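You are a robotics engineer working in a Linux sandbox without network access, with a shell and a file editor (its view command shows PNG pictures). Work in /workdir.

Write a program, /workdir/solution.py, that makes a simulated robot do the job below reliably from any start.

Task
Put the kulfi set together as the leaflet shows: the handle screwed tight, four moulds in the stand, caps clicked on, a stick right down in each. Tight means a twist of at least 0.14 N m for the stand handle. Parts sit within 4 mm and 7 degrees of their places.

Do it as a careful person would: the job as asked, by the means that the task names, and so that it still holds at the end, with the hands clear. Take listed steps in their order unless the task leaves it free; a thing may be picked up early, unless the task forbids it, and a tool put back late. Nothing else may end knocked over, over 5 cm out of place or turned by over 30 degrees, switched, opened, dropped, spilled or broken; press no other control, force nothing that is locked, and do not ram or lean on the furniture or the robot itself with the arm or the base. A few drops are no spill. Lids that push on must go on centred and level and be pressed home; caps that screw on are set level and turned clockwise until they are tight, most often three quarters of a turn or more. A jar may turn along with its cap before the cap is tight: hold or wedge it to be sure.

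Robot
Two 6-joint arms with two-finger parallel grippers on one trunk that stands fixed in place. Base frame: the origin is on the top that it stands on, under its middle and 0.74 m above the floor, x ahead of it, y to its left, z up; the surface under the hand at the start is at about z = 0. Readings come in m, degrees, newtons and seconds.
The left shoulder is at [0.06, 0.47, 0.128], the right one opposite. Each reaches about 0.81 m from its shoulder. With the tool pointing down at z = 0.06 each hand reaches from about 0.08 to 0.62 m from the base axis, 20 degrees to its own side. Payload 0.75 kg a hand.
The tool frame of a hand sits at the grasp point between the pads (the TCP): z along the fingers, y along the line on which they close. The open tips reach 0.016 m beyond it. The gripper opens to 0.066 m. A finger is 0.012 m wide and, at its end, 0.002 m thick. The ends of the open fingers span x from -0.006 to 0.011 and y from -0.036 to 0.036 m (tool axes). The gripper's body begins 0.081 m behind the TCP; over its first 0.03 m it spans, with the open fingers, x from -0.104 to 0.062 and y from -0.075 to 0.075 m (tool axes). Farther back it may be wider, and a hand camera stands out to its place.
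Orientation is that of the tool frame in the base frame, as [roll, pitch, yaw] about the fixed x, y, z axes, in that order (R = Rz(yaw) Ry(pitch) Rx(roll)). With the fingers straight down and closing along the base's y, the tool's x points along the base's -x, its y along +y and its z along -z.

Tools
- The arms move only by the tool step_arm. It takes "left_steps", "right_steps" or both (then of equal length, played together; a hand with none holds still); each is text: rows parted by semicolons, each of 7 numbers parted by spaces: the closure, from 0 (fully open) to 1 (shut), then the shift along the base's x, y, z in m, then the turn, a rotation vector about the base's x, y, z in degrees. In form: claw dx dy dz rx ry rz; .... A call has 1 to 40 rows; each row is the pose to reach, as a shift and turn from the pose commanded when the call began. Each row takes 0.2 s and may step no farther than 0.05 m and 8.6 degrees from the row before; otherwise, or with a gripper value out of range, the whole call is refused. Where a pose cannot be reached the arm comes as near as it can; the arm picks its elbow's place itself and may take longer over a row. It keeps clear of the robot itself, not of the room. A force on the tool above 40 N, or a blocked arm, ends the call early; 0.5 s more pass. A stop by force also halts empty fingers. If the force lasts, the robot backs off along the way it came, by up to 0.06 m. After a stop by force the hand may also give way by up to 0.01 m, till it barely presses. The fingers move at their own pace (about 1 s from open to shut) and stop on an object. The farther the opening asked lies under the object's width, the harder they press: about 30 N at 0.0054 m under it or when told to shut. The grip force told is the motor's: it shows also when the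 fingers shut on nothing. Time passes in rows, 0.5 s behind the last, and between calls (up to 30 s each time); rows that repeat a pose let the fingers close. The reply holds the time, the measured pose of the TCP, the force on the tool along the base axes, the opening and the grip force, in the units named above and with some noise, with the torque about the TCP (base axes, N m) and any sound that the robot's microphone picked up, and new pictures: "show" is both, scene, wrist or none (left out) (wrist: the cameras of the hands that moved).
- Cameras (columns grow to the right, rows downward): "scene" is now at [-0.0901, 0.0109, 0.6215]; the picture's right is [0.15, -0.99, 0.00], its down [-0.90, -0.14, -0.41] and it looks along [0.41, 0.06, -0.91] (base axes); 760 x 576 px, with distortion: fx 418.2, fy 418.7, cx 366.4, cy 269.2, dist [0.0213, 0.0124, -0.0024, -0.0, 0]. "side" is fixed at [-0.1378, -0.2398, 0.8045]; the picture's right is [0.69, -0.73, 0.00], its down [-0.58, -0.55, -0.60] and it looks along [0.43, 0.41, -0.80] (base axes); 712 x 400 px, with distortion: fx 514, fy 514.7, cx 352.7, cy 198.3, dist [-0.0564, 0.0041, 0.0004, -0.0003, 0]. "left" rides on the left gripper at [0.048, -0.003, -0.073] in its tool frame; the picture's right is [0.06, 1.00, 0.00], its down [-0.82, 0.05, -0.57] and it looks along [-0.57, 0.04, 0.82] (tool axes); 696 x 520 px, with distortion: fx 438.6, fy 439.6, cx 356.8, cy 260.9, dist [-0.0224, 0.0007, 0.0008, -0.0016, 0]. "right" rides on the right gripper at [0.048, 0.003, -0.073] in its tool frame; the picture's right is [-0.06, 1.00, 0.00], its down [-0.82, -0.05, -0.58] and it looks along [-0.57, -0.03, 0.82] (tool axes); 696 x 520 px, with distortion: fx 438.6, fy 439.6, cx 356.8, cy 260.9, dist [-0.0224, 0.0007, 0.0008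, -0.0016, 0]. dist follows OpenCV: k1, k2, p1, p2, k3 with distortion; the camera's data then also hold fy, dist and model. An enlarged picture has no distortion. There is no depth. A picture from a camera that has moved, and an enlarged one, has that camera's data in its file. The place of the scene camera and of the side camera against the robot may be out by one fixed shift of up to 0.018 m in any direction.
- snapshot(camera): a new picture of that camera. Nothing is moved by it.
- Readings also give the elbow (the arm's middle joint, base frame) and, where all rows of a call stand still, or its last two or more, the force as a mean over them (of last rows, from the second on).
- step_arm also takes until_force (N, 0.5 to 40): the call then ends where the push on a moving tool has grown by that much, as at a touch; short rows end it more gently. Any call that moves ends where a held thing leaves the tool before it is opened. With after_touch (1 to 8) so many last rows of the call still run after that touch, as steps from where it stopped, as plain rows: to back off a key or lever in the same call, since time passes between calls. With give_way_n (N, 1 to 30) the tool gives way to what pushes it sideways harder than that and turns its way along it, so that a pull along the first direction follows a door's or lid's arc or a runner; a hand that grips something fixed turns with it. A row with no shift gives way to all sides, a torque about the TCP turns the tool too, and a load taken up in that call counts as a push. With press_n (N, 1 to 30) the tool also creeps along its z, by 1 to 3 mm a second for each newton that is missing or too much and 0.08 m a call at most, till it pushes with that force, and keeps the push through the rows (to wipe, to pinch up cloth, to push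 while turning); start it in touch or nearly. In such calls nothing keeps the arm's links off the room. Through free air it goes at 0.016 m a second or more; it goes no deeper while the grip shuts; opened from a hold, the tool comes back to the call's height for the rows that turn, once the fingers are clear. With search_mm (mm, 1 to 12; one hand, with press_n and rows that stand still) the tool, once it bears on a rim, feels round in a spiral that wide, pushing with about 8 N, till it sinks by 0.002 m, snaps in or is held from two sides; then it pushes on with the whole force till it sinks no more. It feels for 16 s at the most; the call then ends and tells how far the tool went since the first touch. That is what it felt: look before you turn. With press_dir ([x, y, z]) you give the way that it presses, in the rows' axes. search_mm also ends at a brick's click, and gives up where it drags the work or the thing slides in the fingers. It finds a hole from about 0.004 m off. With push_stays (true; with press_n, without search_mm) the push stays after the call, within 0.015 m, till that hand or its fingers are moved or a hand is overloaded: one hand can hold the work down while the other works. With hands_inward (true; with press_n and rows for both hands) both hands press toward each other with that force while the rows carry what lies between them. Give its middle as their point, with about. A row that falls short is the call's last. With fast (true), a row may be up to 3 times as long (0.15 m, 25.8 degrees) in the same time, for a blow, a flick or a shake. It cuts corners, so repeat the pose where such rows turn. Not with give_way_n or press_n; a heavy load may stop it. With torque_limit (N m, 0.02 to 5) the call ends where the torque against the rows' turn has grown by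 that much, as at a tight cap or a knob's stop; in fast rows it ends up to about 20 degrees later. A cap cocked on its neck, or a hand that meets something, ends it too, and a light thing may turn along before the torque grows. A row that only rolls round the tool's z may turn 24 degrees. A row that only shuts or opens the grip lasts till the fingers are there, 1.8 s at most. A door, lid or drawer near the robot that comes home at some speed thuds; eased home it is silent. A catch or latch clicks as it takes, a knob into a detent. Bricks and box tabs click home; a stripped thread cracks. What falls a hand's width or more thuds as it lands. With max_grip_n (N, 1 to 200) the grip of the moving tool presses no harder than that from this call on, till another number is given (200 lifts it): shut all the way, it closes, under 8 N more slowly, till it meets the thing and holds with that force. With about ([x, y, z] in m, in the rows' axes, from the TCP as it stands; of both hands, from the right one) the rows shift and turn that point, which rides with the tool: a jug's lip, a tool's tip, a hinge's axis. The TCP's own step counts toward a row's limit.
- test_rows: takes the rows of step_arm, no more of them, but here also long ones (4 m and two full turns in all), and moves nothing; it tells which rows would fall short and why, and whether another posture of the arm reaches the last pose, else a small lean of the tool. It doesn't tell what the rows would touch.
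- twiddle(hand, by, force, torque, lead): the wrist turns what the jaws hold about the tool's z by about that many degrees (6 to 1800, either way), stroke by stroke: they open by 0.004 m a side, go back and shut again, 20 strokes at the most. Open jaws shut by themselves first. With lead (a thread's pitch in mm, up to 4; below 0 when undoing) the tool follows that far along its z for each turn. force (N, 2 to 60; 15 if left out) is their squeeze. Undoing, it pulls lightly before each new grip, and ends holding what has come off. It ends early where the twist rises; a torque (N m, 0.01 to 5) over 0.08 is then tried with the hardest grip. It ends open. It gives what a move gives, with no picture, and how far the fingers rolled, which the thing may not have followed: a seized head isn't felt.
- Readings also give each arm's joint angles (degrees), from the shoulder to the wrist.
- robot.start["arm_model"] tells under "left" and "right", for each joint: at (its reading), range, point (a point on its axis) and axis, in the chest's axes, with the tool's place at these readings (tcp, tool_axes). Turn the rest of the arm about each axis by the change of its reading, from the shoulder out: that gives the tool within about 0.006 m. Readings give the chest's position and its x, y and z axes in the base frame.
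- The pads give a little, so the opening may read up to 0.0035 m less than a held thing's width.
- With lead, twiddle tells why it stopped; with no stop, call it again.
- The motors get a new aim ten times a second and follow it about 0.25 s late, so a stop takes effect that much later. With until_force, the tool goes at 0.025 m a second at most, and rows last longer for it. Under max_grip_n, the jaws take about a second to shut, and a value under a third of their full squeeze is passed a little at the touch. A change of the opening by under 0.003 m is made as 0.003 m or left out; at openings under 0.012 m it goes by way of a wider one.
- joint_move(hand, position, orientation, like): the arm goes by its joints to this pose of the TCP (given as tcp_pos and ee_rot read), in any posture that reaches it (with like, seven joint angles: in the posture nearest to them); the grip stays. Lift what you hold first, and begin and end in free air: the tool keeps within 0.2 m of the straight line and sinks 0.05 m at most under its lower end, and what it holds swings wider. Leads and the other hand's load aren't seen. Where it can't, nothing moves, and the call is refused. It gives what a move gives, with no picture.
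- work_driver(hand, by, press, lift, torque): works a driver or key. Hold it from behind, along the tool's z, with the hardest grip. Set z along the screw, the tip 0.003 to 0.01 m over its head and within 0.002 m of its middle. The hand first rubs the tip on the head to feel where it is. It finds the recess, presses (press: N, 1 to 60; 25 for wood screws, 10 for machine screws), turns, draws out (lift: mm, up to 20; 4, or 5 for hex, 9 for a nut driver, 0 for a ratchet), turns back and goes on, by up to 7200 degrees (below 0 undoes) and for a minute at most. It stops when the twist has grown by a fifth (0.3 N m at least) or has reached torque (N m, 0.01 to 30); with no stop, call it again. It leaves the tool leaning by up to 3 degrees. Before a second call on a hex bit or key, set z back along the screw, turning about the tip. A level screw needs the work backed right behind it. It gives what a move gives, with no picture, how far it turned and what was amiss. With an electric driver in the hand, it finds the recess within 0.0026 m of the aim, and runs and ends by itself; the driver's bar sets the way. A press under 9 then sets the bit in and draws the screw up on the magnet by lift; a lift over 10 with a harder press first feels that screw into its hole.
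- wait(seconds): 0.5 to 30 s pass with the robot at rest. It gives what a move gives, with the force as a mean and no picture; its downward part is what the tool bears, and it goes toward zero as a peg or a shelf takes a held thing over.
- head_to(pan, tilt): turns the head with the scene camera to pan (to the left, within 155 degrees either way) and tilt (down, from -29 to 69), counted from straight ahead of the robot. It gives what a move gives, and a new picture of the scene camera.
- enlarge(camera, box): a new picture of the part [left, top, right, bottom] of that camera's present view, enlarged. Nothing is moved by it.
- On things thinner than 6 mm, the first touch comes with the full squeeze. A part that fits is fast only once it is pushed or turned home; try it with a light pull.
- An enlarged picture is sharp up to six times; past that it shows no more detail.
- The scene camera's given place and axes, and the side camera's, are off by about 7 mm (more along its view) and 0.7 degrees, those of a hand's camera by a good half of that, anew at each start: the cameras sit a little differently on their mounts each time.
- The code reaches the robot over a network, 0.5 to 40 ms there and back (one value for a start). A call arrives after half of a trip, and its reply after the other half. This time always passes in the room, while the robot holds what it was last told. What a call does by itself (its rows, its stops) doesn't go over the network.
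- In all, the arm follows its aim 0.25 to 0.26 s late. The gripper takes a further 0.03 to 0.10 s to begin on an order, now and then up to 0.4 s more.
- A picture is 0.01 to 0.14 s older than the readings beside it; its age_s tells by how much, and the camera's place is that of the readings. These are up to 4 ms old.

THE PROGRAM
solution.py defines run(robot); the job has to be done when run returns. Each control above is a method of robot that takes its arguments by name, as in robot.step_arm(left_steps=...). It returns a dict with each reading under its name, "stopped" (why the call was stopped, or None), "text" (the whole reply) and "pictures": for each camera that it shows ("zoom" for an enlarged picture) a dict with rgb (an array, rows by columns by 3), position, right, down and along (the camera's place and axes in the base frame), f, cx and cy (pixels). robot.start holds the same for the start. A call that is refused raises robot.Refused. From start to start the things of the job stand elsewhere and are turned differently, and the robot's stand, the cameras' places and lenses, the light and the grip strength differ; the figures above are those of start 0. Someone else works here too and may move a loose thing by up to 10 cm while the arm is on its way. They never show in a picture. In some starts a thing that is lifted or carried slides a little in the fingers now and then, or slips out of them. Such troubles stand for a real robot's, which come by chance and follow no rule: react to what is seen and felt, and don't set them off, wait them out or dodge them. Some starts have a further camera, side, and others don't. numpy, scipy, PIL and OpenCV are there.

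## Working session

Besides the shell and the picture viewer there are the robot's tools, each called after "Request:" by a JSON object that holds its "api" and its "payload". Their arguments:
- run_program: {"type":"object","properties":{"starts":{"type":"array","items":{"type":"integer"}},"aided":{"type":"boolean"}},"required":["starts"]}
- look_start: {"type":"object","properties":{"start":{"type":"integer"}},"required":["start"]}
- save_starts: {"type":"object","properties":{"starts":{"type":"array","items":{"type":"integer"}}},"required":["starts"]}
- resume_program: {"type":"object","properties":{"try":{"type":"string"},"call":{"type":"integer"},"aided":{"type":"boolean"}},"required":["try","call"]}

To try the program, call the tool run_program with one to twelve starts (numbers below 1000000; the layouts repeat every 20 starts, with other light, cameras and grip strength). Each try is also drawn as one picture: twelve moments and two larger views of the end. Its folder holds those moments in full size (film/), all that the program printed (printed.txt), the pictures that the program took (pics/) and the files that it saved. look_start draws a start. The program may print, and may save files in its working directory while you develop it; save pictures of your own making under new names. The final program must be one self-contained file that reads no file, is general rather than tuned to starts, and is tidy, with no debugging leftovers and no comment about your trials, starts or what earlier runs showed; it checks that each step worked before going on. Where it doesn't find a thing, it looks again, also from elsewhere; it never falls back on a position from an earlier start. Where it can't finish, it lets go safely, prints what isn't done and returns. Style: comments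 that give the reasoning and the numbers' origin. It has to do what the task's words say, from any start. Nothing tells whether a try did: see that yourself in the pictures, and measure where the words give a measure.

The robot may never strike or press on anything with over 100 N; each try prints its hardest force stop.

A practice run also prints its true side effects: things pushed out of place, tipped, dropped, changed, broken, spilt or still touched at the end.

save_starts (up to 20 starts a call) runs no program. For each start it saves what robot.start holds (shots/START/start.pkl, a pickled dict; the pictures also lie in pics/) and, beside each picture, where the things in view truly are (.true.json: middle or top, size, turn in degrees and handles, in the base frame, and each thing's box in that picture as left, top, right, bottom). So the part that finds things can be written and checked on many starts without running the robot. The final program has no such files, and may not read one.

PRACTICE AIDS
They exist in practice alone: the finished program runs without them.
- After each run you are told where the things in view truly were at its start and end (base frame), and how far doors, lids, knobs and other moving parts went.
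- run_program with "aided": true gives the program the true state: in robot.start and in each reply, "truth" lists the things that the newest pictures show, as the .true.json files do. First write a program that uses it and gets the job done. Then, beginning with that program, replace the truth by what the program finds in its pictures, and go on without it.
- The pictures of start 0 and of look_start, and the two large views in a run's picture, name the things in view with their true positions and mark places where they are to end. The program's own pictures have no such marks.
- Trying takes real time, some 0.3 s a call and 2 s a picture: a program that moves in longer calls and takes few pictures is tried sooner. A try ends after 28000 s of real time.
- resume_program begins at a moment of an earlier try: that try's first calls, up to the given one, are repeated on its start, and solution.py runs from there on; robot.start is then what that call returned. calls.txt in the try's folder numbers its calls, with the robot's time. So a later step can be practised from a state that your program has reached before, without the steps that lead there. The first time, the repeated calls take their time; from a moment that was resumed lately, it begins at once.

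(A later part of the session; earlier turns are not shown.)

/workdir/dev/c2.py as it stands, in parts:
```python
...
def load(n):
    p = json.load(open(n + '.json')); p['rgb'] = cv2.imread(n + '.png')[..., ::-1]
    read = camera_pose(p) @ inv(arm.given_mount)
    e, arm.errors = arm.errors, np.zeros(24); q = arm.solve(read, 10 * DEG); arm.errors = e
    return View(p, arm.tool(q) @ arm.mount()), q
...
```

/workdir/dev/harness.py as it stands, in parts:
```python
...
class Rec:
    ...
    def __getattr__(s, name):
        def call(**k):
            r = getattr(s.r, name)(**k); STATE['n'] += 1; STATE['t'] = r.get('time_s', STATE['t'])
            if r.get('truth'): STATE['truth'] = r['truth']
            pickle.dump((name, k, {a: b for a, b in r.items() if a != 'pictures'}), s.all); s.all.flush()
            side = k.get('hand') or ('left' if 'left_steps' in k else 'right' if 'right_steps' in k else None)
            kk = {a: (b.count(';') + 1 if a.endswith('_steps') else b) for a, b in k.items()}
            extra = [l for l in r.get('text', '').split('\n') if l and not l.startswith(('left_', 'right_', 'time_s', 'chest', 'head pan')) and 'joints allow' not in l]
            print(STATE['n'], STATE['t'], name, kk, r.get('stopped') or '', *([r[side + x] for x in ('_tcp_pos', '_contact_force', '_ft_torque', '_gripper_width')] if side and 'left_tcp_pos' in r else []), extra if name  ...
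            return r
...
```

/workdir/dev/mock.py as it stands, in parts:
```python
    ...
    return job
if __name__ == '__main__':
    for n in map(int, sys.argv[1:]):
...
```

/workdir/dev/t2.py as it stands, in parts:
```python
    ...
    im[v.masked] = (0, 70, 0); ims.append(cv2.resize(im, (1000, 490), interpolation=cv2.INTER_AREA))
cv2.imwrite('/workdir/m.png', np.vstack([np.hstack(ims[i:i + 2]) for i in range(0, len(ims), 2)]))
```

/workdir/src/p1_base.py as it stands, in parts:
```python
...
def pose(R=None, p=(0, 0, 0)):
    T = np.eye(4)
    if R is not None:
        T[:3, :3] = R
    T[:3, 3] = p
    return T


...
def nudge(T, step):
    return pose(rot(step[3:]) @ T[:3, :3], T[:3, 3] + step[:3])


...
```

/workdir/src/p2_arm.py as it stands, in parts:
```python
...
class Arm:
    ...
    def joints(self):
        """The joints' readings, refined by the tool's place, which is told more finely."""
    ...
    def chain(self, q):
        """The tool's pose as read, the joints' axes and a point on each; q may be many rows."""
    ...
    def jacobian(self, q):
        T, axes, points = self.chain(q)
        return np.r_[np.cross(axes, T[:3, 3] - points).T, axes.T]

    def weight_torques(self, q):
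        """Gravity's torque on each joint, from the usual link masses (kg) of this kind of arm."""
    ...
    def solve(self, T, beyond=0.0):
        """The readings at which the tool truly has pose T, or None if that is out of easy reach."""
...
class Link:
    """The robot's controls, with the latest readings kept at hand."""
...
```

```bash
cd /workdir && awk '$1>=614 && $1<=631' runs/020_start0/detail.txt | cut -c1-220; python - <<'E'
import sys; sys.path.insert(0,'/workdir/dev')
from harness import *
f=open('/workdir/runs/020_start0/all.pkl','rb'); n=519
while True:
    try: name,k,r=pickle.load(f)
    except EOFError: break
    n+=1
    if 615<=n<=630 and name=='step_arm': print(n, r['left_joint angles'], k.get('left_steps','').split(';')[-1])
E
ls pics shots/0/pics | head -40
```

```text
614 969.1 step_arm {'left_steps': 3}  [0.2163, 0.146, 0.1881] [0.2, 0.3, -4.5] [-0.14, -0.04, -0.06] 0.0205 []
615 975.5 step_arm {'left_steps': 29}  [0.2724, -0.1163, 0.1634] [-5.7, 9.6, 0.0] [0.1, 0.05, -0.08] 0.0205 []
616 975.5 snapshot {'camera': 'left'}  
617 977.6 step_arm {'left_steps': 7}  [0.2571, -0.1556, 0.1422] [-4.7, 11.9, 1.9] [0.08, 0.08, -0.13] 0.0205 []
618 977.6 snapshot {'camera': 'left'}  
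619 979.1 step_arm {'left_steps': 4}  [0.2556, -0.1707, 0.1333] [-5.1, 13.1, -0.2] [-0.01, 0.02, -0.15] 0.0205 []
620 980.1 step_arm {'left_steps': 2}  [0.2587, -0.1697, 0.1335] [5.4, -10.4, -0.8] [0.06, 0.03, -0.06] 0.0205 []
621 981.1 step_arm {'left_steps': 2}  [0.2585, -0.1695, 0.1324] [3.5, -8.4, 0.3] [0.03, -0.08, -0.02] 0.0205 []
622 982.1 step_arm {'left_steps': 2}  [0.2533, -0.166, 0.1228] [3.4, -5.8, -3.7] [0.01, -0.01, -0.03] 0.0205 []
623 983.1 step_arm {'left_steps': 2}  [0.2576, -0.17, 0.1332] [1.2, -2.2, -3.4] [0.12, 0.07, -0.09] 0.0205 []
624 984.0 step_arm {'left_steps': 2}  [0.2576, -0.1693, 0.1318] [4.4, -9.4, -4.2] [-0.04, -0.04, -0.01] 0.0205 []
625 984.9 step_arm {'left_steps': 2}  [0.2573, -0.1691, 0.132] [4.7, -12.2, -1.4] [-0.02, -0.02, 0.11] 0.0205 []
626 985.9 step_arm {'left_steps': 2}  [0.2563, -0.1674, 0.1317] [3.0, -4.4, -4.3] [-0.04, -0.05, 0.03] 0.0205 []
627 986.8 step_arm {'left_steps': 2}  [0.2569, -0.1685, 0.1339] [1.9, -3.8, -2.4] [0.1, 0.04, -0.09] 0.0205 []
628 988.2 step_arm {'left_steps': 4}  [0.2542, -0.1765, 0.1369] [-5.2, 12.4, 0.4] [-0.03, -0.01, -0.02] 0.0205 []
629 990.4 step_arm {'left_steps': 8}  [0.2668, -0.1199, 0.1573] [6.0, -10.0, -2.7] [-0.02, 0.01, -0.04] 0.0205 []
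630 997.2 step_arm {'left_steps': 31}  [0.2949, 0.5344, 0.2815] [5.8, 1.5, 4.6] [-0.08, -0.1, -0.11] 0.0205 []
631 997.9 joint_move {'hand': 'left', 'position': [0.29536223782334925, 0.5345016298476273, 0.28601615206573305], 'orientation': [179.13306436270332, 3.059218319060867, -166.73200788832287], 'like': [-14.73800095608195, 
615 [60.3, 28.6, 0.0, 80.1, 62.6, 36.5, -82.0] 0.681818 0.059314 -0.260639 -0.021628 -9.185378 -14.160849 -96.024383
617 [63.8, 35.6, 0.0, 72.7, 62.5, 34.2, -79.5] 0.681818 -0.020298 -0.043985 -0.022190 -0.431733 0.566287 -0.701314
619 [64.7, 38.8, 0.0, 68.6, 60.6, 33.7, -77.5] 0.681818 -0.000702 -0.012862 -0.007687 0.024877 -0.446370 0.013654
620 [64.4, 38.8, 0.0, 68.7, 61.1, 33.7, -78.6] 0.681818 0.005492 0.006069 0.006305 -0.283962 -0.327757 0.428616
621 [64.4, 38.8, 0.0, 69.0, 61.7, 33.5, -78.7] 0.681818 -0.004322 -0.002238 -0.005154 0.409765 0.711260 -0.539960
622 [64.7, 38.8, 0.0, 70.1, 60.9, 33.8, -77.8] 0.681818 -0.004064 0.001308 0.002132 0.131573 0.161112 0.085367
623 [64.6, 38.7, 0.0, 68.9, 61.2, 33.5, -78.4] 0.681818 0.009890 -0.001968 0.014021 -1.724497 -1.090926 0.676088
624 [64.5, 38.7, 0.0, 69.1, 61.0, 33.5, -77.7] 0.681818 -0.002285 0.003567 -0.006903 1.138189 0.902435 -0.015513
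625 [64.5, 38.7, 0.0, 69.1, 61.0, 33.6, -77.8] 0.681818 -0.000493 0.000409 0.001248 -0.106216 -0.533060 -0.380821
626 [64.5, 38.4, 0.0, 69.4, 60.5, 33.9, -78.1] 0.681818 -0.000461 0.000329 0.000427 0.014781 -0.077467 -0.131673
627 [64.5, 38.4, 0.0, 69.4, 61.4, 33.5, -78.4] 0.681818 -0.002025 -0.003435 -0.001331 -0.408682 0.408068 -0.000550
628 [65.2, 39.4, 0.0, 67.2, 60.3, 33.4, -76.6] 0.681818 -0.004289 -0.010917 -0.006784 0.245665 0.519933 -0.087955
629 [60.9, 29.4, 0.0, 80.1, 63.8, 36.4, -82.8] 0.681818 0.016721 0.064121 0.029738 0.681747 -0.411990 0.351547
630 [-14.7, -22.3, 0.0, 102.2, -0.8, 98.1, -1.6] 0.681818 0.024483 0.652187 0.102774 45.010297 51.908060 104.308002
pics:

shots/0/pics:
000_left.json
000_left.png
000_left.true.json
000_right.json
000_right.png
000_right.true.json
000_scene.json
000_scene.png
000_scene.true.json
000_side.json
000_side.png
000_side.true.json
```

```bash
cd /workdir && cat > dev/leads.py <<'E'
import sys; sys.path.insert(0,'/workdir/dev')
from harness import *
def load(paths, start):
    class R: pass
    r = R(); r.start = pickle.load(open(f'/workdir/shots/{start}/start.pkl','rb'))
    link = Link(r); arms = {s: Arm(link, s) for s in ('left','right')}; cmd = {}; out = []; n = 0; prev = {}
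    for path, upto in paths:
        f = open(path,'rb')
        while n < upto:
            try: name,k,rep = pickle.load(f)
            except EOFError: break
            n += 1
            if 'left_tcp_pos' not in rep: continue
            link.reading = rep
            if name == 'joint_move':
                s = k['hand']; cmd[s] = pose(Rotation.from_euler('xyz',k['orientation'],degrees=True).as_matrix(), k['position'])
            elif name == 'step_arm':
                s = 'left' if 'left_steps' in k else 'right'
                if s not in cmd: continue
                rows = np.array([x.split() for x in k[s+'_steps'].split(';')], float)
                cmd[s] = nudge(cmd[s], rows[-1,1:]*np.repeat([1,DEG],3))
            else: continue
            a = arms[s]; q = a.joints(); c = q.copy()
            for _ in range(6): c = c + np.linalg.solve(a.jacobian(c), gap(a.chain(c)[0], cmd[s]))
            if s in prev and name == 'step_arm': out.append((n, s, len(rows), q, c, a.weight_torques(q), *prev[s], rep[s+'_contact_force'], rep[s+'_gripper_width']))
            prev[s] = (q, c)
    return out, arms
if __name__ == '__main__':
    out, arms = load([('/workdir/runs/019_start0/all.pkl',519),('/workdir/runs/020_start0/all.pkl',9999)], 0)
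    lo, hi = int(sys.argv[1]), int(sys.argv[2])
    for n,s,rows,q,c,w,q0,c0,F,g in out:
        if lo<=n<=hi: print(n,s[0],rows,'dcmd',np.degrees(c-c0).round(2),'moved',np.degrees(q-q0).round(2),'lead',np.degrees(c+DROOP*w-q).round(2))
E
python dev/leads.py 612 660
```

```text
612 l 8 dcmd [ 9.08 -5.65 -4.7   4.69 12.24 -2.43] moved [ 9.05 -5.22 -4.16  4.5  12.27 -2.21] lead [ 0.17 -0.19 -0.76 -0.08  0.11  0.  ]
614 l 3 dcmd [ 0. -0.  0.  0. -0.  0.] moved [ 0.05 -0.02 -0.1   0.02  0.06  0.03] lead [ 0.12 -0.17 -0.66 -0.1   0.06 -0.03]
615 l 29 dcmd [ -27.68   33.08  -34.16  112.55  -36.52 -183.98] moved [ -27.35   32.88  -34.55  111.18  -36.16 -183.13] lead [-0.21  0.71 -0.19  0.89 -0.21 -0.88]
617 l 7 dcmd [ 4.12  7.52 -8.24 -1.07 -2.47  3.34] moved [ 3.44  6.97 -7.39 -0.12 -2.28  2.48] lead [ 0.48  1.37 -1.03 -0.04 -0.38 -0.02]
619 l 4 dcmd [ 0.76  2.79 -3.51 -1.54 -0.5   1.63] moved [ 0.95  3.21 -4.1  -1.86 -0.51  2.04] lead [ 0.29  0.99 -0.44  0.29 -0.36 -0.43]
620 l 2 dcmd [-0.68 -1.31  1.25  0.35  0.01 -0.7 ] moved [-0.32 -0.02  0.11  0.5  -0.01 -1.09] lead [-0.07 -0.31  0.7   0.14 -0.35 -0.05]
621 l 2 dcmd [ 0.3   0.73 -0.47  0.09  0.51  0.35] moved [ 0.01 -0.01  0.3   0.57 -0.22 -0.14] lead [ 0.22  0.43 -0.07 -0.34  0.38  0.44]
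622 l 2 dcmd [ 0.35 -0.73  0.83 -0.2  -0.3   0.49] moved [ 0.27 -0.01  1.1  -0.81  0.33  0.9 ] lead [ 0.3  -0.31 -0.34  0.26 -0.25  0.03]
623 l 2 dcmd [-0.66 -0.22 -1.45  0.19 -0.25 -0.51] moved [-0.14 -0.05 -1.22  0.34 -0.34 -0.57] lead [-0.22 -0.47 -0.56  0.12 -0.16  0.09]
624 l 2 dcmd [-0.01 -0.18  1.08 -0.32  0.34  0.74] moved [-0.01 -0.02  0.18 -0.22 -0.01  0.69] lead [-0.22 -0.63  0.34  0.02  0.19  0.14]
625 l 2 dcmd [ 0.   -0.17  0.08 -0.03  0.11 -0.58] moved [-0.01 -0.03  0.01  0.01  0.11 -0.08] lead [-0.2  -0.77  0.4  -0.03  0.19 -0.36]
626 l 2 dcmd [ 0.01 -0.09  0.07 -0.04  0.09 -0.08] moved [-0.01 -0.26  0.3  -0.52  0.31 -0.33] lead [-0.19 -0.61  0.17  0.45 -0.02 -0.11]
627 l 2 dcmd [ 0.27  0.57 -0.47  0.9  -0.24 -0.36] moved [ 0.   -0.04  0.01  0.93 -0.38 -0.28] lead [ 0.07  0.   -0.31  0.42  0.12 -0.19]
628 l 4 dcmd [ 0.84  2.33 -2.95 -1.31 -0.05  2.23] moved [ 0.63  1.02 -2.2  -1.13 -0.13  1.78] lead [ 0.29  1.33 -1.05  0.23  0.21  0.26]
629 l 8 dcmd [ -4.8  -12.03  14.57   3.54   2.65  -6.6 ] moved [ -4.27 -10.    12.91   3.48   3.04  -6.21] lead [-0.24 -0.86  0.6   0.28 -0.21 -0.14]
630 l 31 dcmd [-75.32 -49.92  21.72 -65.1   62.16  82.15] moved [-75.63 -51.7   22.04 -64.59  61.67  81.22] lead [ 0.06 -0.08  0.25 -0.08  0.31  0.8 ]
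639 l 3 dcmd [ 0. -0.  0. -0.  0.  0.] moved [-0.06  0.01 -0.07  0.05 -0.01 -0.02] lead [ 0.07  0.02 -0.03 -0.11 -0.08 -0.08]
640 l 30 dcmd [ 75.67  50.24 -22.04  64.47 -61.51 -81.67] moved [ 75.82  49.73 -20.56  64.22 -61.84 -81.87] lead [-0.09  1.5  -1.48 -0.01  0.23  0.12]
642 l 7 dcmd [ 2.71  8.77 -9.86 -1.94 -1.82  4.52] moved [  2.25   9.51 -10.81  -1.92  -1.42   4.49] lead [ 0.37  0.91 -0.52 -0.03 -0.15  0.15]
644 l 4 dcmd [ 1.3   1.76 -2.22 -1.33 -0.76  1.49] moved [ 1.44  1.52 -1.8  -1.4  -1.1   1.6 ] lead [ 0.23  1.17 -0.94  0.04  0.2   0.04]
645 l 4 dcmd [ 0.42  2.08 -2.77 -0.76  0.32  1.09] moved [ 0.32  2.37 -3.52 -1.68  0.58  1.82] lead [ 0.33  0.92 -0.19  0.96 -0.05 -0.69]
646 l 2 dcmd [-0.3  -0.57  0.47 -0.07  0.32  0.25] moved [ 0.04  0.03 -0.08 -0.12  0.33  0.07] lead [-0.01  0.31  0.36  1.01 -0.06 -0.51]
647 l 3 dcmd [0. 0. 0. 0. 0. 0.] moved [-0.08  0.01  0.    0.99  0.28 -0.49] lead [ 0.07  0.3   0.35  0.02 -0.35 -0.02]
648 l 6 dcmd [ 0.   -2.78 -5.13 -7.4   3.78  9.37] moved [ 0.04 -1.61 -4.5  -7.9   3.51  9.79] lead [ 0.03 -0.88 -0.26  0.51 -0.04 -0.44]
650 l 21 dcmd [-41.52 -32.32  38.13   8.93  41.59 -36.31] moved [-41.42 -33.25  37.47   9.3   41.05 -36.82] lead [-0.07 -0.59  0.31  0.04  0.33  0.07]
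653 l 3 dcmd [ 0.95  2.41 -1.45 -1.11 -0.26  1.6 ] moved [ 0.42  1.23 -0.36 -0.88 -0.09  1.02] lead [ 0.47  0.61 -0.77 -0.19  0.16  0.65]
654 l 2 dcmd [-0.3  -0.57  0.47 -0.18 -0.15  0.03] moved [ 0.02  0.04 -0.08 -0.3   0.1   0.2 ] lead [ 0.15  0.   -0.23 -0.07 -0.1   0.48]
655 l 2 dcmd [ 0.02  0.04 -0.08  0.03 -0.2  -0.08] moved [ 0.    0.01 -0.04 -0.01  0.02  0.01] lead [ 0.16  0.03 -0.26 -0.03 -0.33  0.39]
656 l 2 dcmd [ 0.    0.01 -0.04  0.02 -0.2  -0.06] moved [-0.   -0.03 -0.02  0.01 -0.56  0.02] lead [ 0.17  0.07 -0.28 -0.02  0.03  0.31]
657 l 2 dcmd [-0.   -0.03 -0.02  0.    0.26 -0.05] moved [-0.   -0.01  0.01  0.   -0.03  0.  ] lead [ 0.17  0.06 -0.32 -0.02  0.32  0.27]
658 l 2 dcmd [-0.   -0.01  0.01  0.    0.27 -0.05] moved [-0.01  0.02 -0.    0.    0.4  -0.01] lead [ 0.18  0.03 -0.3  -0.02  0.19  0.23]
659 l 5 dcmd [-0.03  1.35  2.25  0.46 -1.25 -2.43] moved [ 0.01  0.64  1.45  0.1  -1.09 -1.9 ] lead [ 0.13  0.74  0.49  0.34  0.02 -0.31]
660 l 6 dcmd [-0.27  1.02  2.13  0.81 -1.37 -2.83] moved [-0.01  1.14  1.94  0.76 -0.93 -2.83] lead [-0.12  0.63  0.66  0.4  -0.44 -0.31]
```

```bash
cd /workdir && cat > dev/l2.py <<'E'
from leads import *
import matplotlib; matplotlib.use('Agg'); import matplotlib.pyplot as plt
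A,_ = load([('/workdir/runs/019_start0/all.pkl',519),('/workdir/runs/020_start0/all.pkl',9999)], 0)
B,_ = load([('/workdir/runs/019_start2/all.pkl',9999)], 2)
fig,ax=plt.subplots(2,3,figsize=(15,9))
for j in range(6):
    for D,mk in ((A,'o'),(B,'x')):
      for side,col in (('left','r'),('right','b')):
        P=np.array([(w[j],np.degrees(c-q)[j],np.degrees(q-q0)[j]) for n,s,rows,q,c,w,q0,c0,F,g in D if s==side and rows>=4 and abs(q-q0)[j]>1*DEG and np.abs(np.degrees(c-q)[1:3]).max()<3])
        a=ax.flat[j]
        if j==0: P[:,0]=np.random.rand(len(P))
        up=P[:,2]>0
        a.scatter(P[up,0],P[up,1],c=col,marker=mk,s=14); a.scatter(P[~up,0],P[~up,1],c={'r':'orange','b':'c'}[col],marker=mk,s=14); a.set_title(f'joint {j}'); a.grid(True)
plt.tight_layout(); plt.savefig('/workdir/m.png',dpi=80)
E
cd dev && python l2.py
```

```text
Traceback (most recent call last):
  File "/workdir/dev/l2.py", line 2, in <module>
    import matplotlib; matplotlib.use('Agg'); import matplotlib.pyplot as plt
    ^^^^^^^^^^^^^^^^^
ModuleNotFoundError: No module named 'matplotlib'
```

View /workdir/m.png

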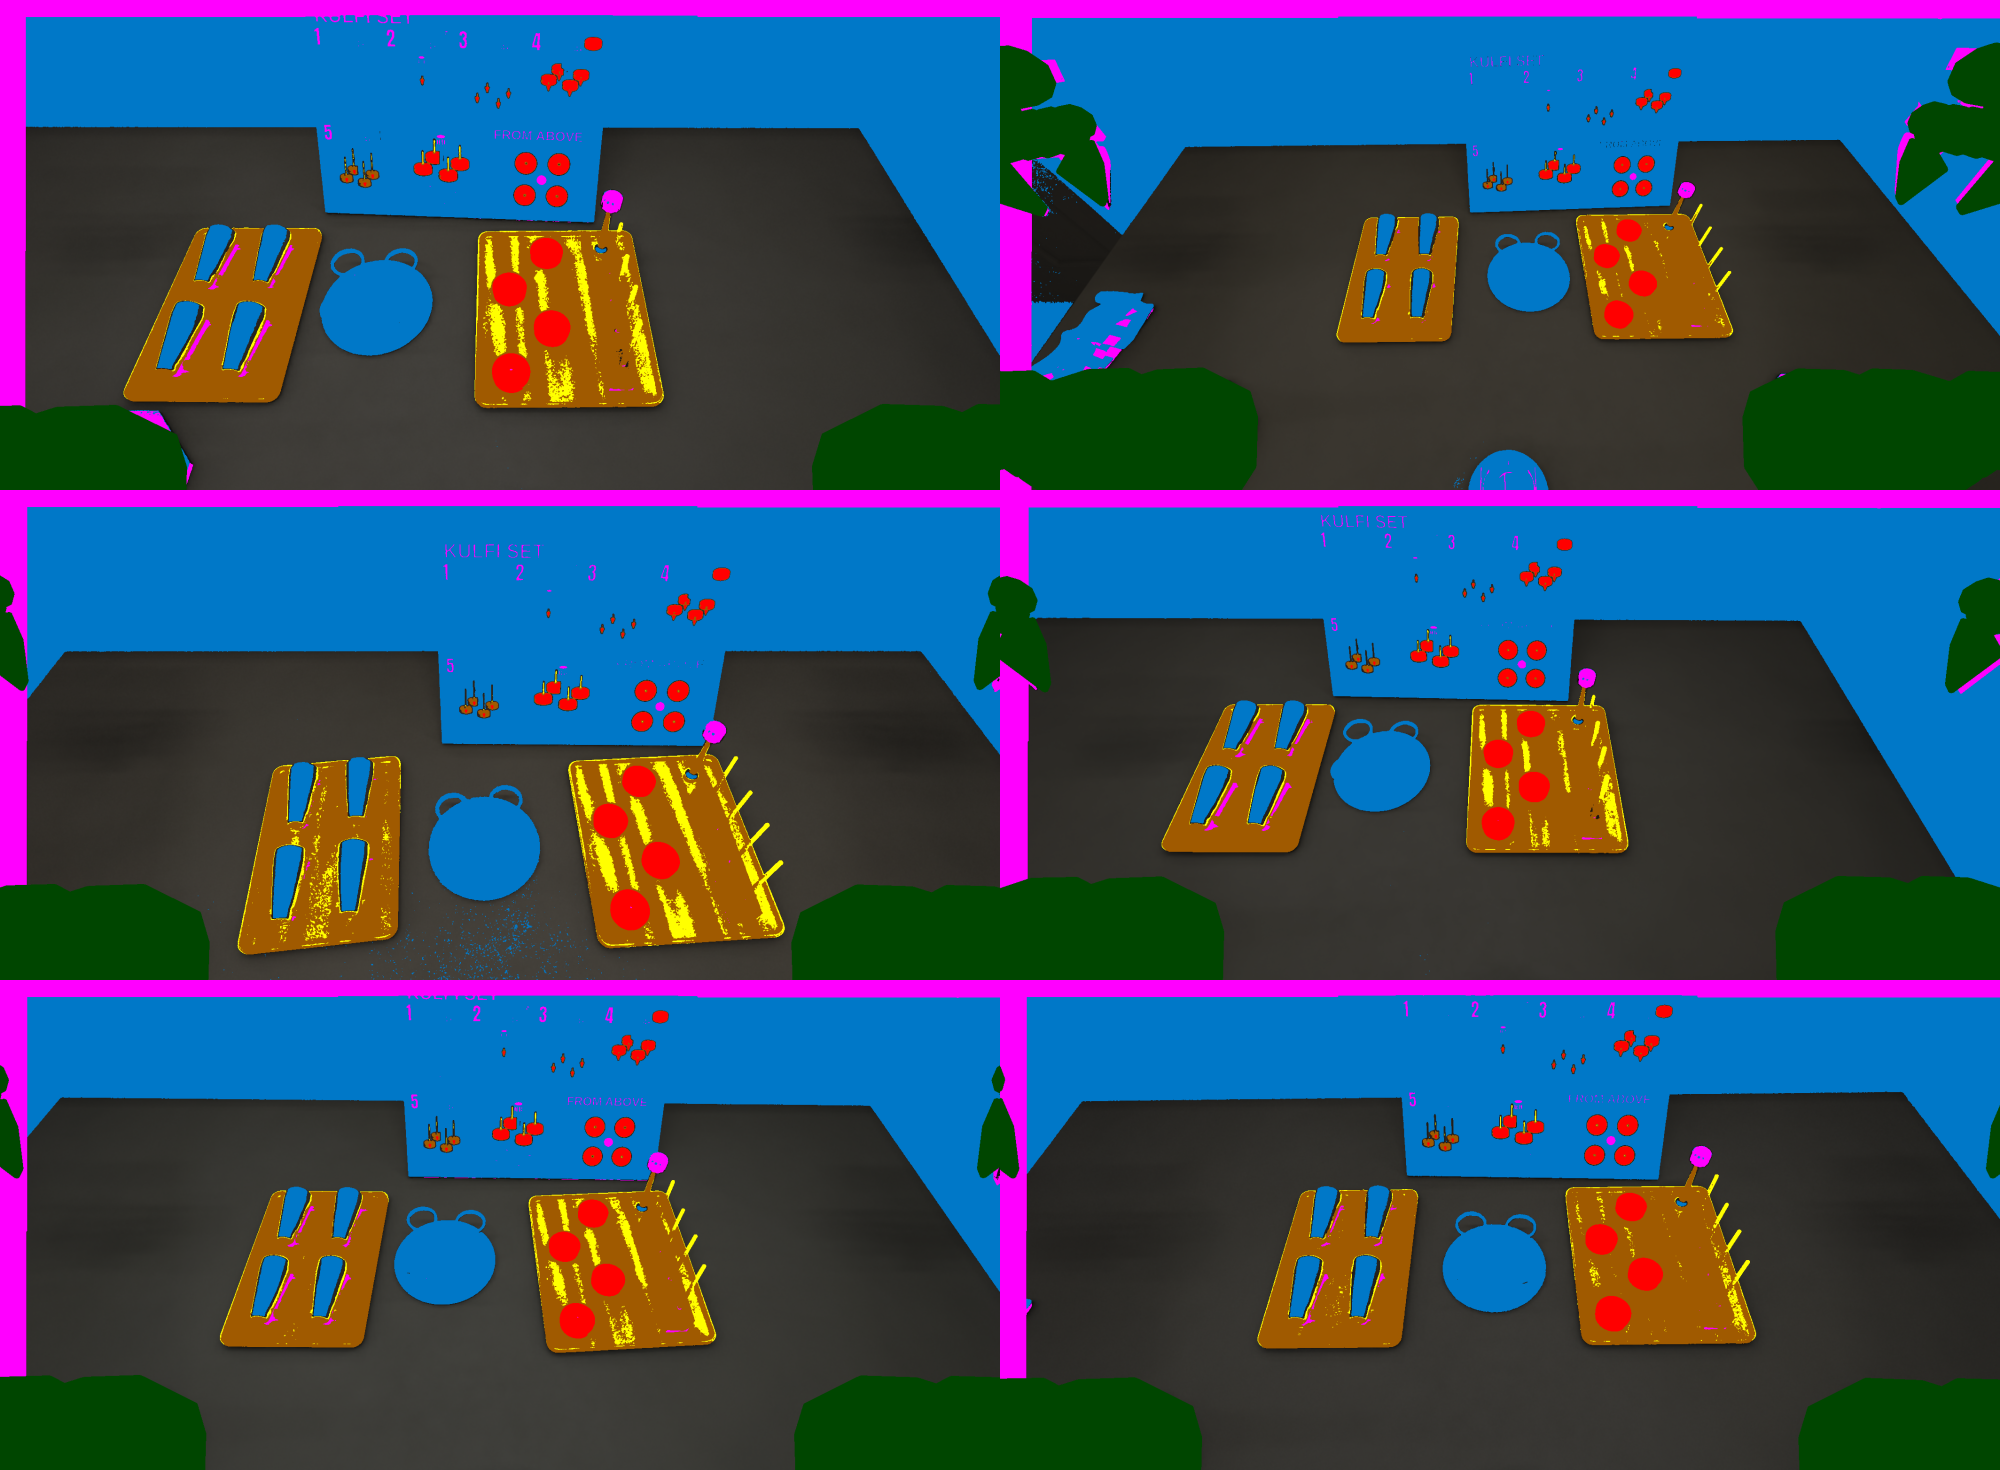

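```bash
cd /workdir && cat > dev/plot.py <<'E'
import numpy as np, cv2
def scatter(series, title='', size=(430,330), xlim=None, ylim=None):
    im = np.full((size[1],size[0],3),255,np.uint8); P = np.concatenate([np.reshape(s[0],(-1,2)) for s in series])
    lo, hi = P.min(0), P.max(0)
    if xlim: lo[0],hi[0]=xlim
    if ylim: lo[1],hi[1]=ylim
    pad=(hi-lo)*.05+1e-9; lo=lo-pad; hi=hi+pad
    px = lambda p: (int(35+(p[0]-lo[0])/(hi[0]-lo[0])*(size[0]-40)), int(size[1]-20-(p[1]-lo[1])/(hi[1]-lo[1])*(size[1]-40)))
    for k in (0,1):
        st = 10**np.floor(np.log10((hi[k]-lo[k])/3)); st *= 5 if (hi[k]-lo[k])/st>20 else 2 if (hi[k]-lo[k])/st>8 else 1
        for v in np.arange(np.ceil(lo[k]/st)*st, hi[k], st):
            a,b = lo.copy(),hi.copy(); a[k]=b[k]=v; cv2.line(im,px(a),px(b),(225,225,225) if abs(v)>1e-9 else (150,150,150))
            cv2.putText(im,f'{v:.3g}' if abs(v)>1e-9 else '0',(px(a)[0]-10,size[1]-5) if k==0 else (0,px(a)[1]+4),0,.35,(0,0,0),1,cv2.LINE_AA)
    for pts,col in series:
        for p in np.reshape(pts,(-1,2)): cv2.circle(im,px(p),2,col,-1,cv2.LINE_AA)
    cv2.putText(im,title,(40,14),0,.45,(0,0,0),1,cv2.LINE_AA); return im
def show(ims, cols=3):
    ims = ims+[np.full_like(ims[0],255)]*(-len(ims)%cols)
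    cv2.imwrite('/workdir/m.png', np.vstack([np.hstack(ims[i:i+cols]) for i in range(0,len(ims),cols)]))
E
cat > dev/l2.py <<'E'
from leads import *
from plot import *
A,_ = load([('/workdir/runs/019_start0/all.pkl',519),('/workdir/runs/020_start0/all.pkl',9999)], 0)
B,_ = load([('/workdir/runs/019_start2/all.pkl',9999)], 2)
ims=[]
for j in range(6):
    S=[]
    for D,side,col in ((A,'left',(0,0,255)),(A,'right',(255,0,0)),(B,'left',(0,140,255)),(B,'right',(0,160,0))):
        P=np.array([(w[j],np.degrees(c-q)[j],np.degrees(q-q0)[j]) for n,s,rows,q,c,w,q0,c0,F,g in D if s==side and rows>=4 and abs(q-q0)[j]>1*DEG and np.abs(np.degrees(c-q)[1:3]).max()<3])
        if j==0: P[:,0]=np.random.rand(len(P))
        up=P[:,2]>0
        S+=[(P[up,:2],col),(P[~up,:2],tuple(int(.45*x+140) for x in col))]
    ims.append(scatter(S,f'joint {j}: command-reading vs weight torque'))
show(ims)
E
cd dev && python l2.py
```

```text
(no output)
```

View /workdir/m.png

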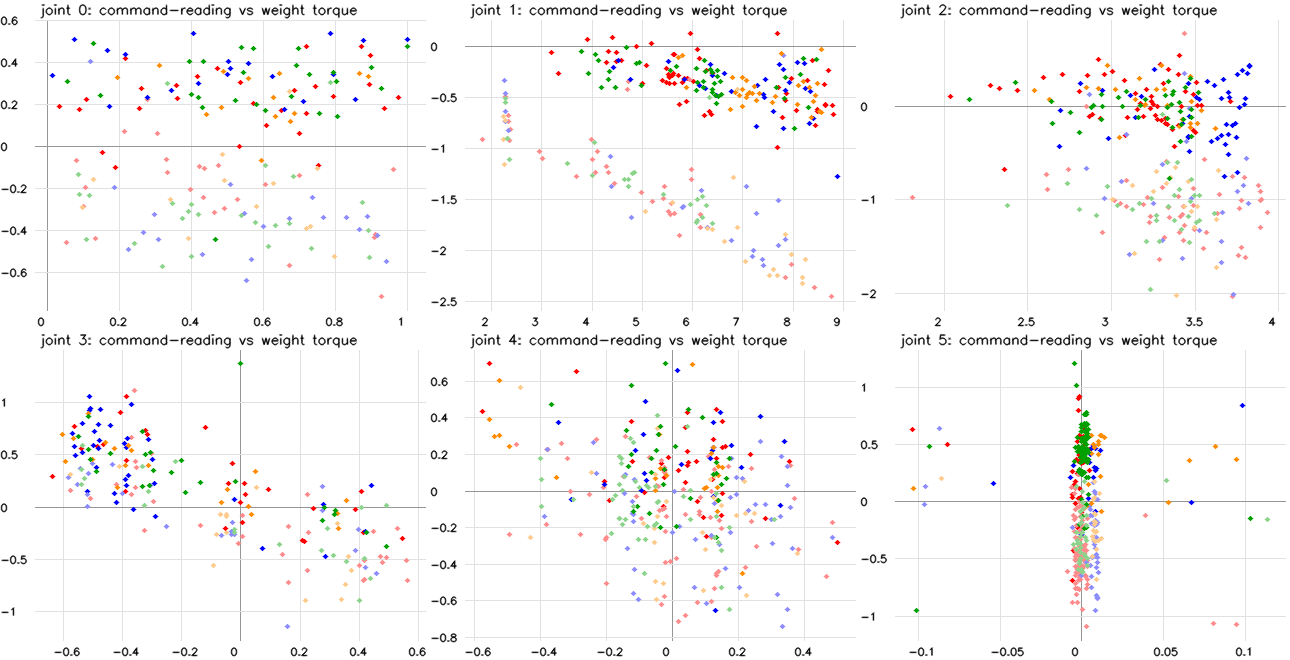

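```bash
cd /workdir && for r in 019_start0 019_start2 020_start0; do ls -l --time-style=full-iso -tr runs/$r runs/$r/ov | awk '{print $7,$9}' | grep -v '^ *$' | sort | sed -n '1p;2p;$p'; ls -l --time-style=full-iso -tr runs/$r/ck* | awk '{print $7,$9}' | cut -c1-8,19-; done; free -m; nproc
```

```text
00:00:00.000000000 calls.txt
00:00:00.000000000 film.png
01:39:36.767778865 film
01:16:13 runs/019_start0/ck_67.pkl
01:17:25 runs/019_start0/ck_94.pkl
01:18:25 runs/019_start0/ck_117.pkl
01:23:07 runs/019_start0/ck_225.pkl
01:24:24 runs/019_start0/ck_249.pkl
01:25:43 runs/019_start0/ck_274.pkl
01:27:03 runs/019_start0/ck_300.pkl
01:28:21 runs/019_start0/ck_323.pkl
01:30:08 runs/019_start0/ck_359.pkl
01:31:22 runs/019_start0/ck_384.pkl
01:32:15 runs/019_start0/ck_400.pkl
01:33:39 runs/019_start0/ck_431.pkl
01:34:13 runs/019_start0/ck_446.pkl
01:35:25 runs/019_start0/ck_469.pkl
01:35:55 runs/019_start0/ck_483.pkl
01:37:16 runs/019_start0/ck_507.pkl
01:37:42 runs/019_start0/ck_519.pkl
00:00:00.000000000 calls.txt
00:00:00.000000000 film.png
01:38:46.139776730 film
01:16:04 runs/019_start2/ck_68.pkl
01:16:49 runs/019_start2/ck_90.pkl
01:21:56 runs/019_start2/ck_203.pkl
01:22:51 runs/019_start2/ck_228.pkl
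01:24:06 runs/019_start2/ck_253.pkl
01:25:20 runs/019_start2/ck_278.pkl
01:26:26 runs/019_start2/ck_299.pkl
01:28:08 runs/019_start2/ck_327.pkl
01:28:56 runs/019_start2/ck_342.pkl
01:30:07 runs/019_start2/ck_362.pkl
01:30:37 runs/019_start2/ck_375.pkl
01:31:58 runs/019_start2/ck_401.pkl
01:32:26 runs/019_start2/ck_414.pkl
01:33:48 runs/019_start2/ck_440.pkl
01:34:34 runs/019_start2/ck_455.pkl
01:35:57 runs/019_start2/ck_481.pkl
01:36:42 runs/019_start2/ck_496.pkl
00:00:00.000000000 calls.txt
00:00:00.000000000 film.png
02:20:06.895881364 film
02:12:00 runs/020_start0/ck_528.pkl
02:13:34 runs/020_start0/ck_557.pkl
02:15:01 runs/020_start0/ck_584.pkl
02:16:35 runs/020_start0/ck_613.pkl
02:17:32 runs/020_start0/ck_638.pkl
02:19:00 runs/020_start0/ck_670.pkl
02:19:18 runs/020_start0/ck_679.pkl
               total        used        free      shared  buff/cache   available
Mem:            3984         326        3562          13         318        3658
Swap:              0           0           0
2
```

```bash
cd /workdir && for r in runs/018_*; do ls -l --time-style=full-iso $r/pano*.png | awk '{printf "%s %s  ", substr($7,1,8),$9}'; echo; done; grep 'seek' runs/019_start0/log.txt | cut -c1-120 | head -60
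```

```text
00:54:09 runs/018_start1/pano9.png  

00:54:36 runs/018_start13/pano9.png  
00:54:36 runs/018_start16/pano9.png  
00:54:10 runs/018_start17/pano9.png  
00:54:11 runs/018_start18/pano9.png  
00:54:12 runs/018_start2/pano9.png  

[11 12s] seek leaflet 0.83 (486.1,27.1,2.4) z(28.7,-0.4,0.87)
[11 12s] seek cap tray 0.79 (329.7,-116.2,-6.4) z(0.3,-0.9,1.00)
[11 12s] seek mould tray 0.76 (326.0,333.3,-1.9) z(0.3,1.3,1.00)
[11 12s] seek handle 0.32 (340.0,127.1,53.9) z(1.2,-0.2,1.00)
[11 12s] seek handle 0.77 (424.1,-179.3,3.1) z(-0.8,-0.1,1.00)
[11 12s] seek mould 0.77 (218.0,292.3,27.5) z(57.3,0.6,-0.01)
[11 12s] seek mould 0.76 (217.5,371.9,28.0) z(57.3,0.7,-0.01)
[11 12s] seek mould 0.79 (345.2,292.9,28.5) z(57.3,0.4,-0.00)
[11 12s] seek mould 0.78 (345.0,372.4,28.9) z(57.3,0.7,-0.00)
[11 12s] seek cap 0.81 (233.8,-46.2,2.1) z(-0.6,0.2,1.00)
[11 12s] seek cap 0.8 (295.6,-100.5,2.4) z(-0.7,-0.1,1.00)
[11 12s] seek cap 0.8 (357.0,-45.5,2.9) z(-1.4,-0.1,1.00)
[11 12s] seek cap 0.8 (357.0,-45.5,2.9) z(-1.4,-0.0,1.00)
[11 12s] seek cap 0.78 (418.3,-99.7,3.5) z(-1.6,0.1,1.00)
[11 12s] seek stick 0.75 (230.0,-179.0,4.1) z(-0.1,-0.3,1.00)
[11 12s] seek stick 0.77 (276.1,-179.4,3.7) z(-1.1,-1.5,1.00)
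[11 12s] seek stick 0.74 (318.3,-177.8,3.8) z(-0.6,-1.1,1.00)
[11 12s] seek stick 0.75 (363.5,-178.3,4.1) z(-0.1,-0.4,1.00)
[66 112s] seek leaflet 0.83 (466.2,29.3,6.6) z(28.8,-0.2,0.86)
[66 112s] seek cap tray 0.79 (310.5,-114.6,-1.8) z(0.6,-0.7,1.00)
[66 112s] seek mould tray 0.77 (308.1,337.0,-1.4) z(0.3,0.8,1.00)
[66 112s] seek handle 0.77 (408.3,-178.6,3.4) z(-0.2,-0.1,1.00)
[66 112s] seek mould 0.78 (198.7,295.5,28.9) z(57.3,0.5,-0.00)
[66 112s] seek mould 0.77 (197.9,375.5,29.1) z(57.3,0.5,0.00)
[66 112s] seek mould 0.79 (326.8,296.7,29.0) z(57.3,0.3,0.00)
[66 112s] seek mould 0.78 (326.0,376.3,29.5) z(57.3,0.6,-0.00)
[66 112s] seek cap 0.81 (216.3,-45.0,2.5) z(-0.7,0.3,1.00)
[66 112s] seek cap 0.8 (278.8,-99.5,2.8) z(-1.0,-0.1,1.00)
[66 112s] seek cap 0.8 (340.5,-44.0,3.1) z(-2.0,0.1,1.00)
[66 112s] seek cap 0.79 (402.2,-98.3,4.1) z(-2.5,0.3,1.00)
[66 112s] seek stick 0.75 (214.0,-179.6,4.2) z(0.0,-0.2,1.00)
[66 112s] seek stick 0.76 (260.6,-180.0,3.7) z(-1.0,-1.2,1.00)
[66 112s] seek stick 0.75 (301.2,-177.2,4.0) z(-0.4,-0.9,1.00)
[66 112s] seek stick 0.76 (349.1,-178.5,4.0) z(-0.1,-0.2,1.00)ls: cannot access 'runs/018_start11/pano*.png': No such file or directory
ls: cannot access 'runs/018_start8/pano*.png': No such file or directory
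```

```bash
cd /workdir && for r in runs/018_start8 runs/018_start11; do ls $r; cat $r/printed.txt | tail -12; cat $r/detail.txt | cut -c1-250; done
```

```text
all.pkl
detail.txt
film
film.png
log.txt
pics
printed.txt
solution.py
    arm.travel([self.rest_posture(arm, heading_of(arm.tool()[:3, 3] - arm.shoulder)), self.rest_posture(arm)])
    ~~~~~~~~~~^^^^^^^^^^^^^^^^^^^^^^^^^^^^^^^^^^^^^^^^^^^^^^^^^^^^^^^^^^^^^^^^^^^^^^^^^^^^^^^^^^^^^^^^^^^^^^^^
  File "/workdir/src/p2_arm.py", line 239, in travel
    self.follow(path)
    ~~~~~~~~~~~^^^^^^
  File "/workdir/src/p2_arm.py", line 219, in follow
    reply = self.send(np.array(path), np.array(leads), **options)
  File "/workdir/src/p2_arm.py", line 203, in send
    reply = self.link.call('step_arm', **{self.side + '_steps': text}, **options)
  File "/workdir/src/p2_arm.py", line 301, in call
    raise Trouble(f'{control} was refused: {refusal}') from refusal
harness.Trouble: step_arm was refused: -0.001515 is not a number from 0 to 1
all.pkl
detail.txt
film
film.png
log.txt
pics
printed.txt
solution.py
    arm.travel([self.rest_posture(arm, heading_of(arm.tool()[:3, 3] - arm.shoulder)), self.rest_posture(arm)])
    ~~~~~~~~~~^^^^^^^^^^^^^^^^^^^^^^^^^^^^^^^^^^^^^^^^^^^^^^^^^^^^^^^^^^^^^^^^^^^^^^^^^^^^^^^^^^^^^^^^^^^^^^^^
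  File "/workdir/src/p2_arm.py", line 239, in travel
    self.follow(path)
    ~~~~~~~~~~~^^^^^^
  File "/workdir/src/p2_arm.py", line 219, in follow
    reply = self.send(np.array(path), np.array(leads), **options)
  File "/workdir/src/p2_arm.py", line 203, in send
    reply = self.link.call('step_arm', **{self.side + '_steps': text}, **options)
  File "/workdir/src/p2_arm.py", line 301, in call
    raise Trouble(f'{control} was refused: {refusal}') from refusal
harness.Trouble: step_arm was refused: -0.001515 is not a number from 0 to 1
```

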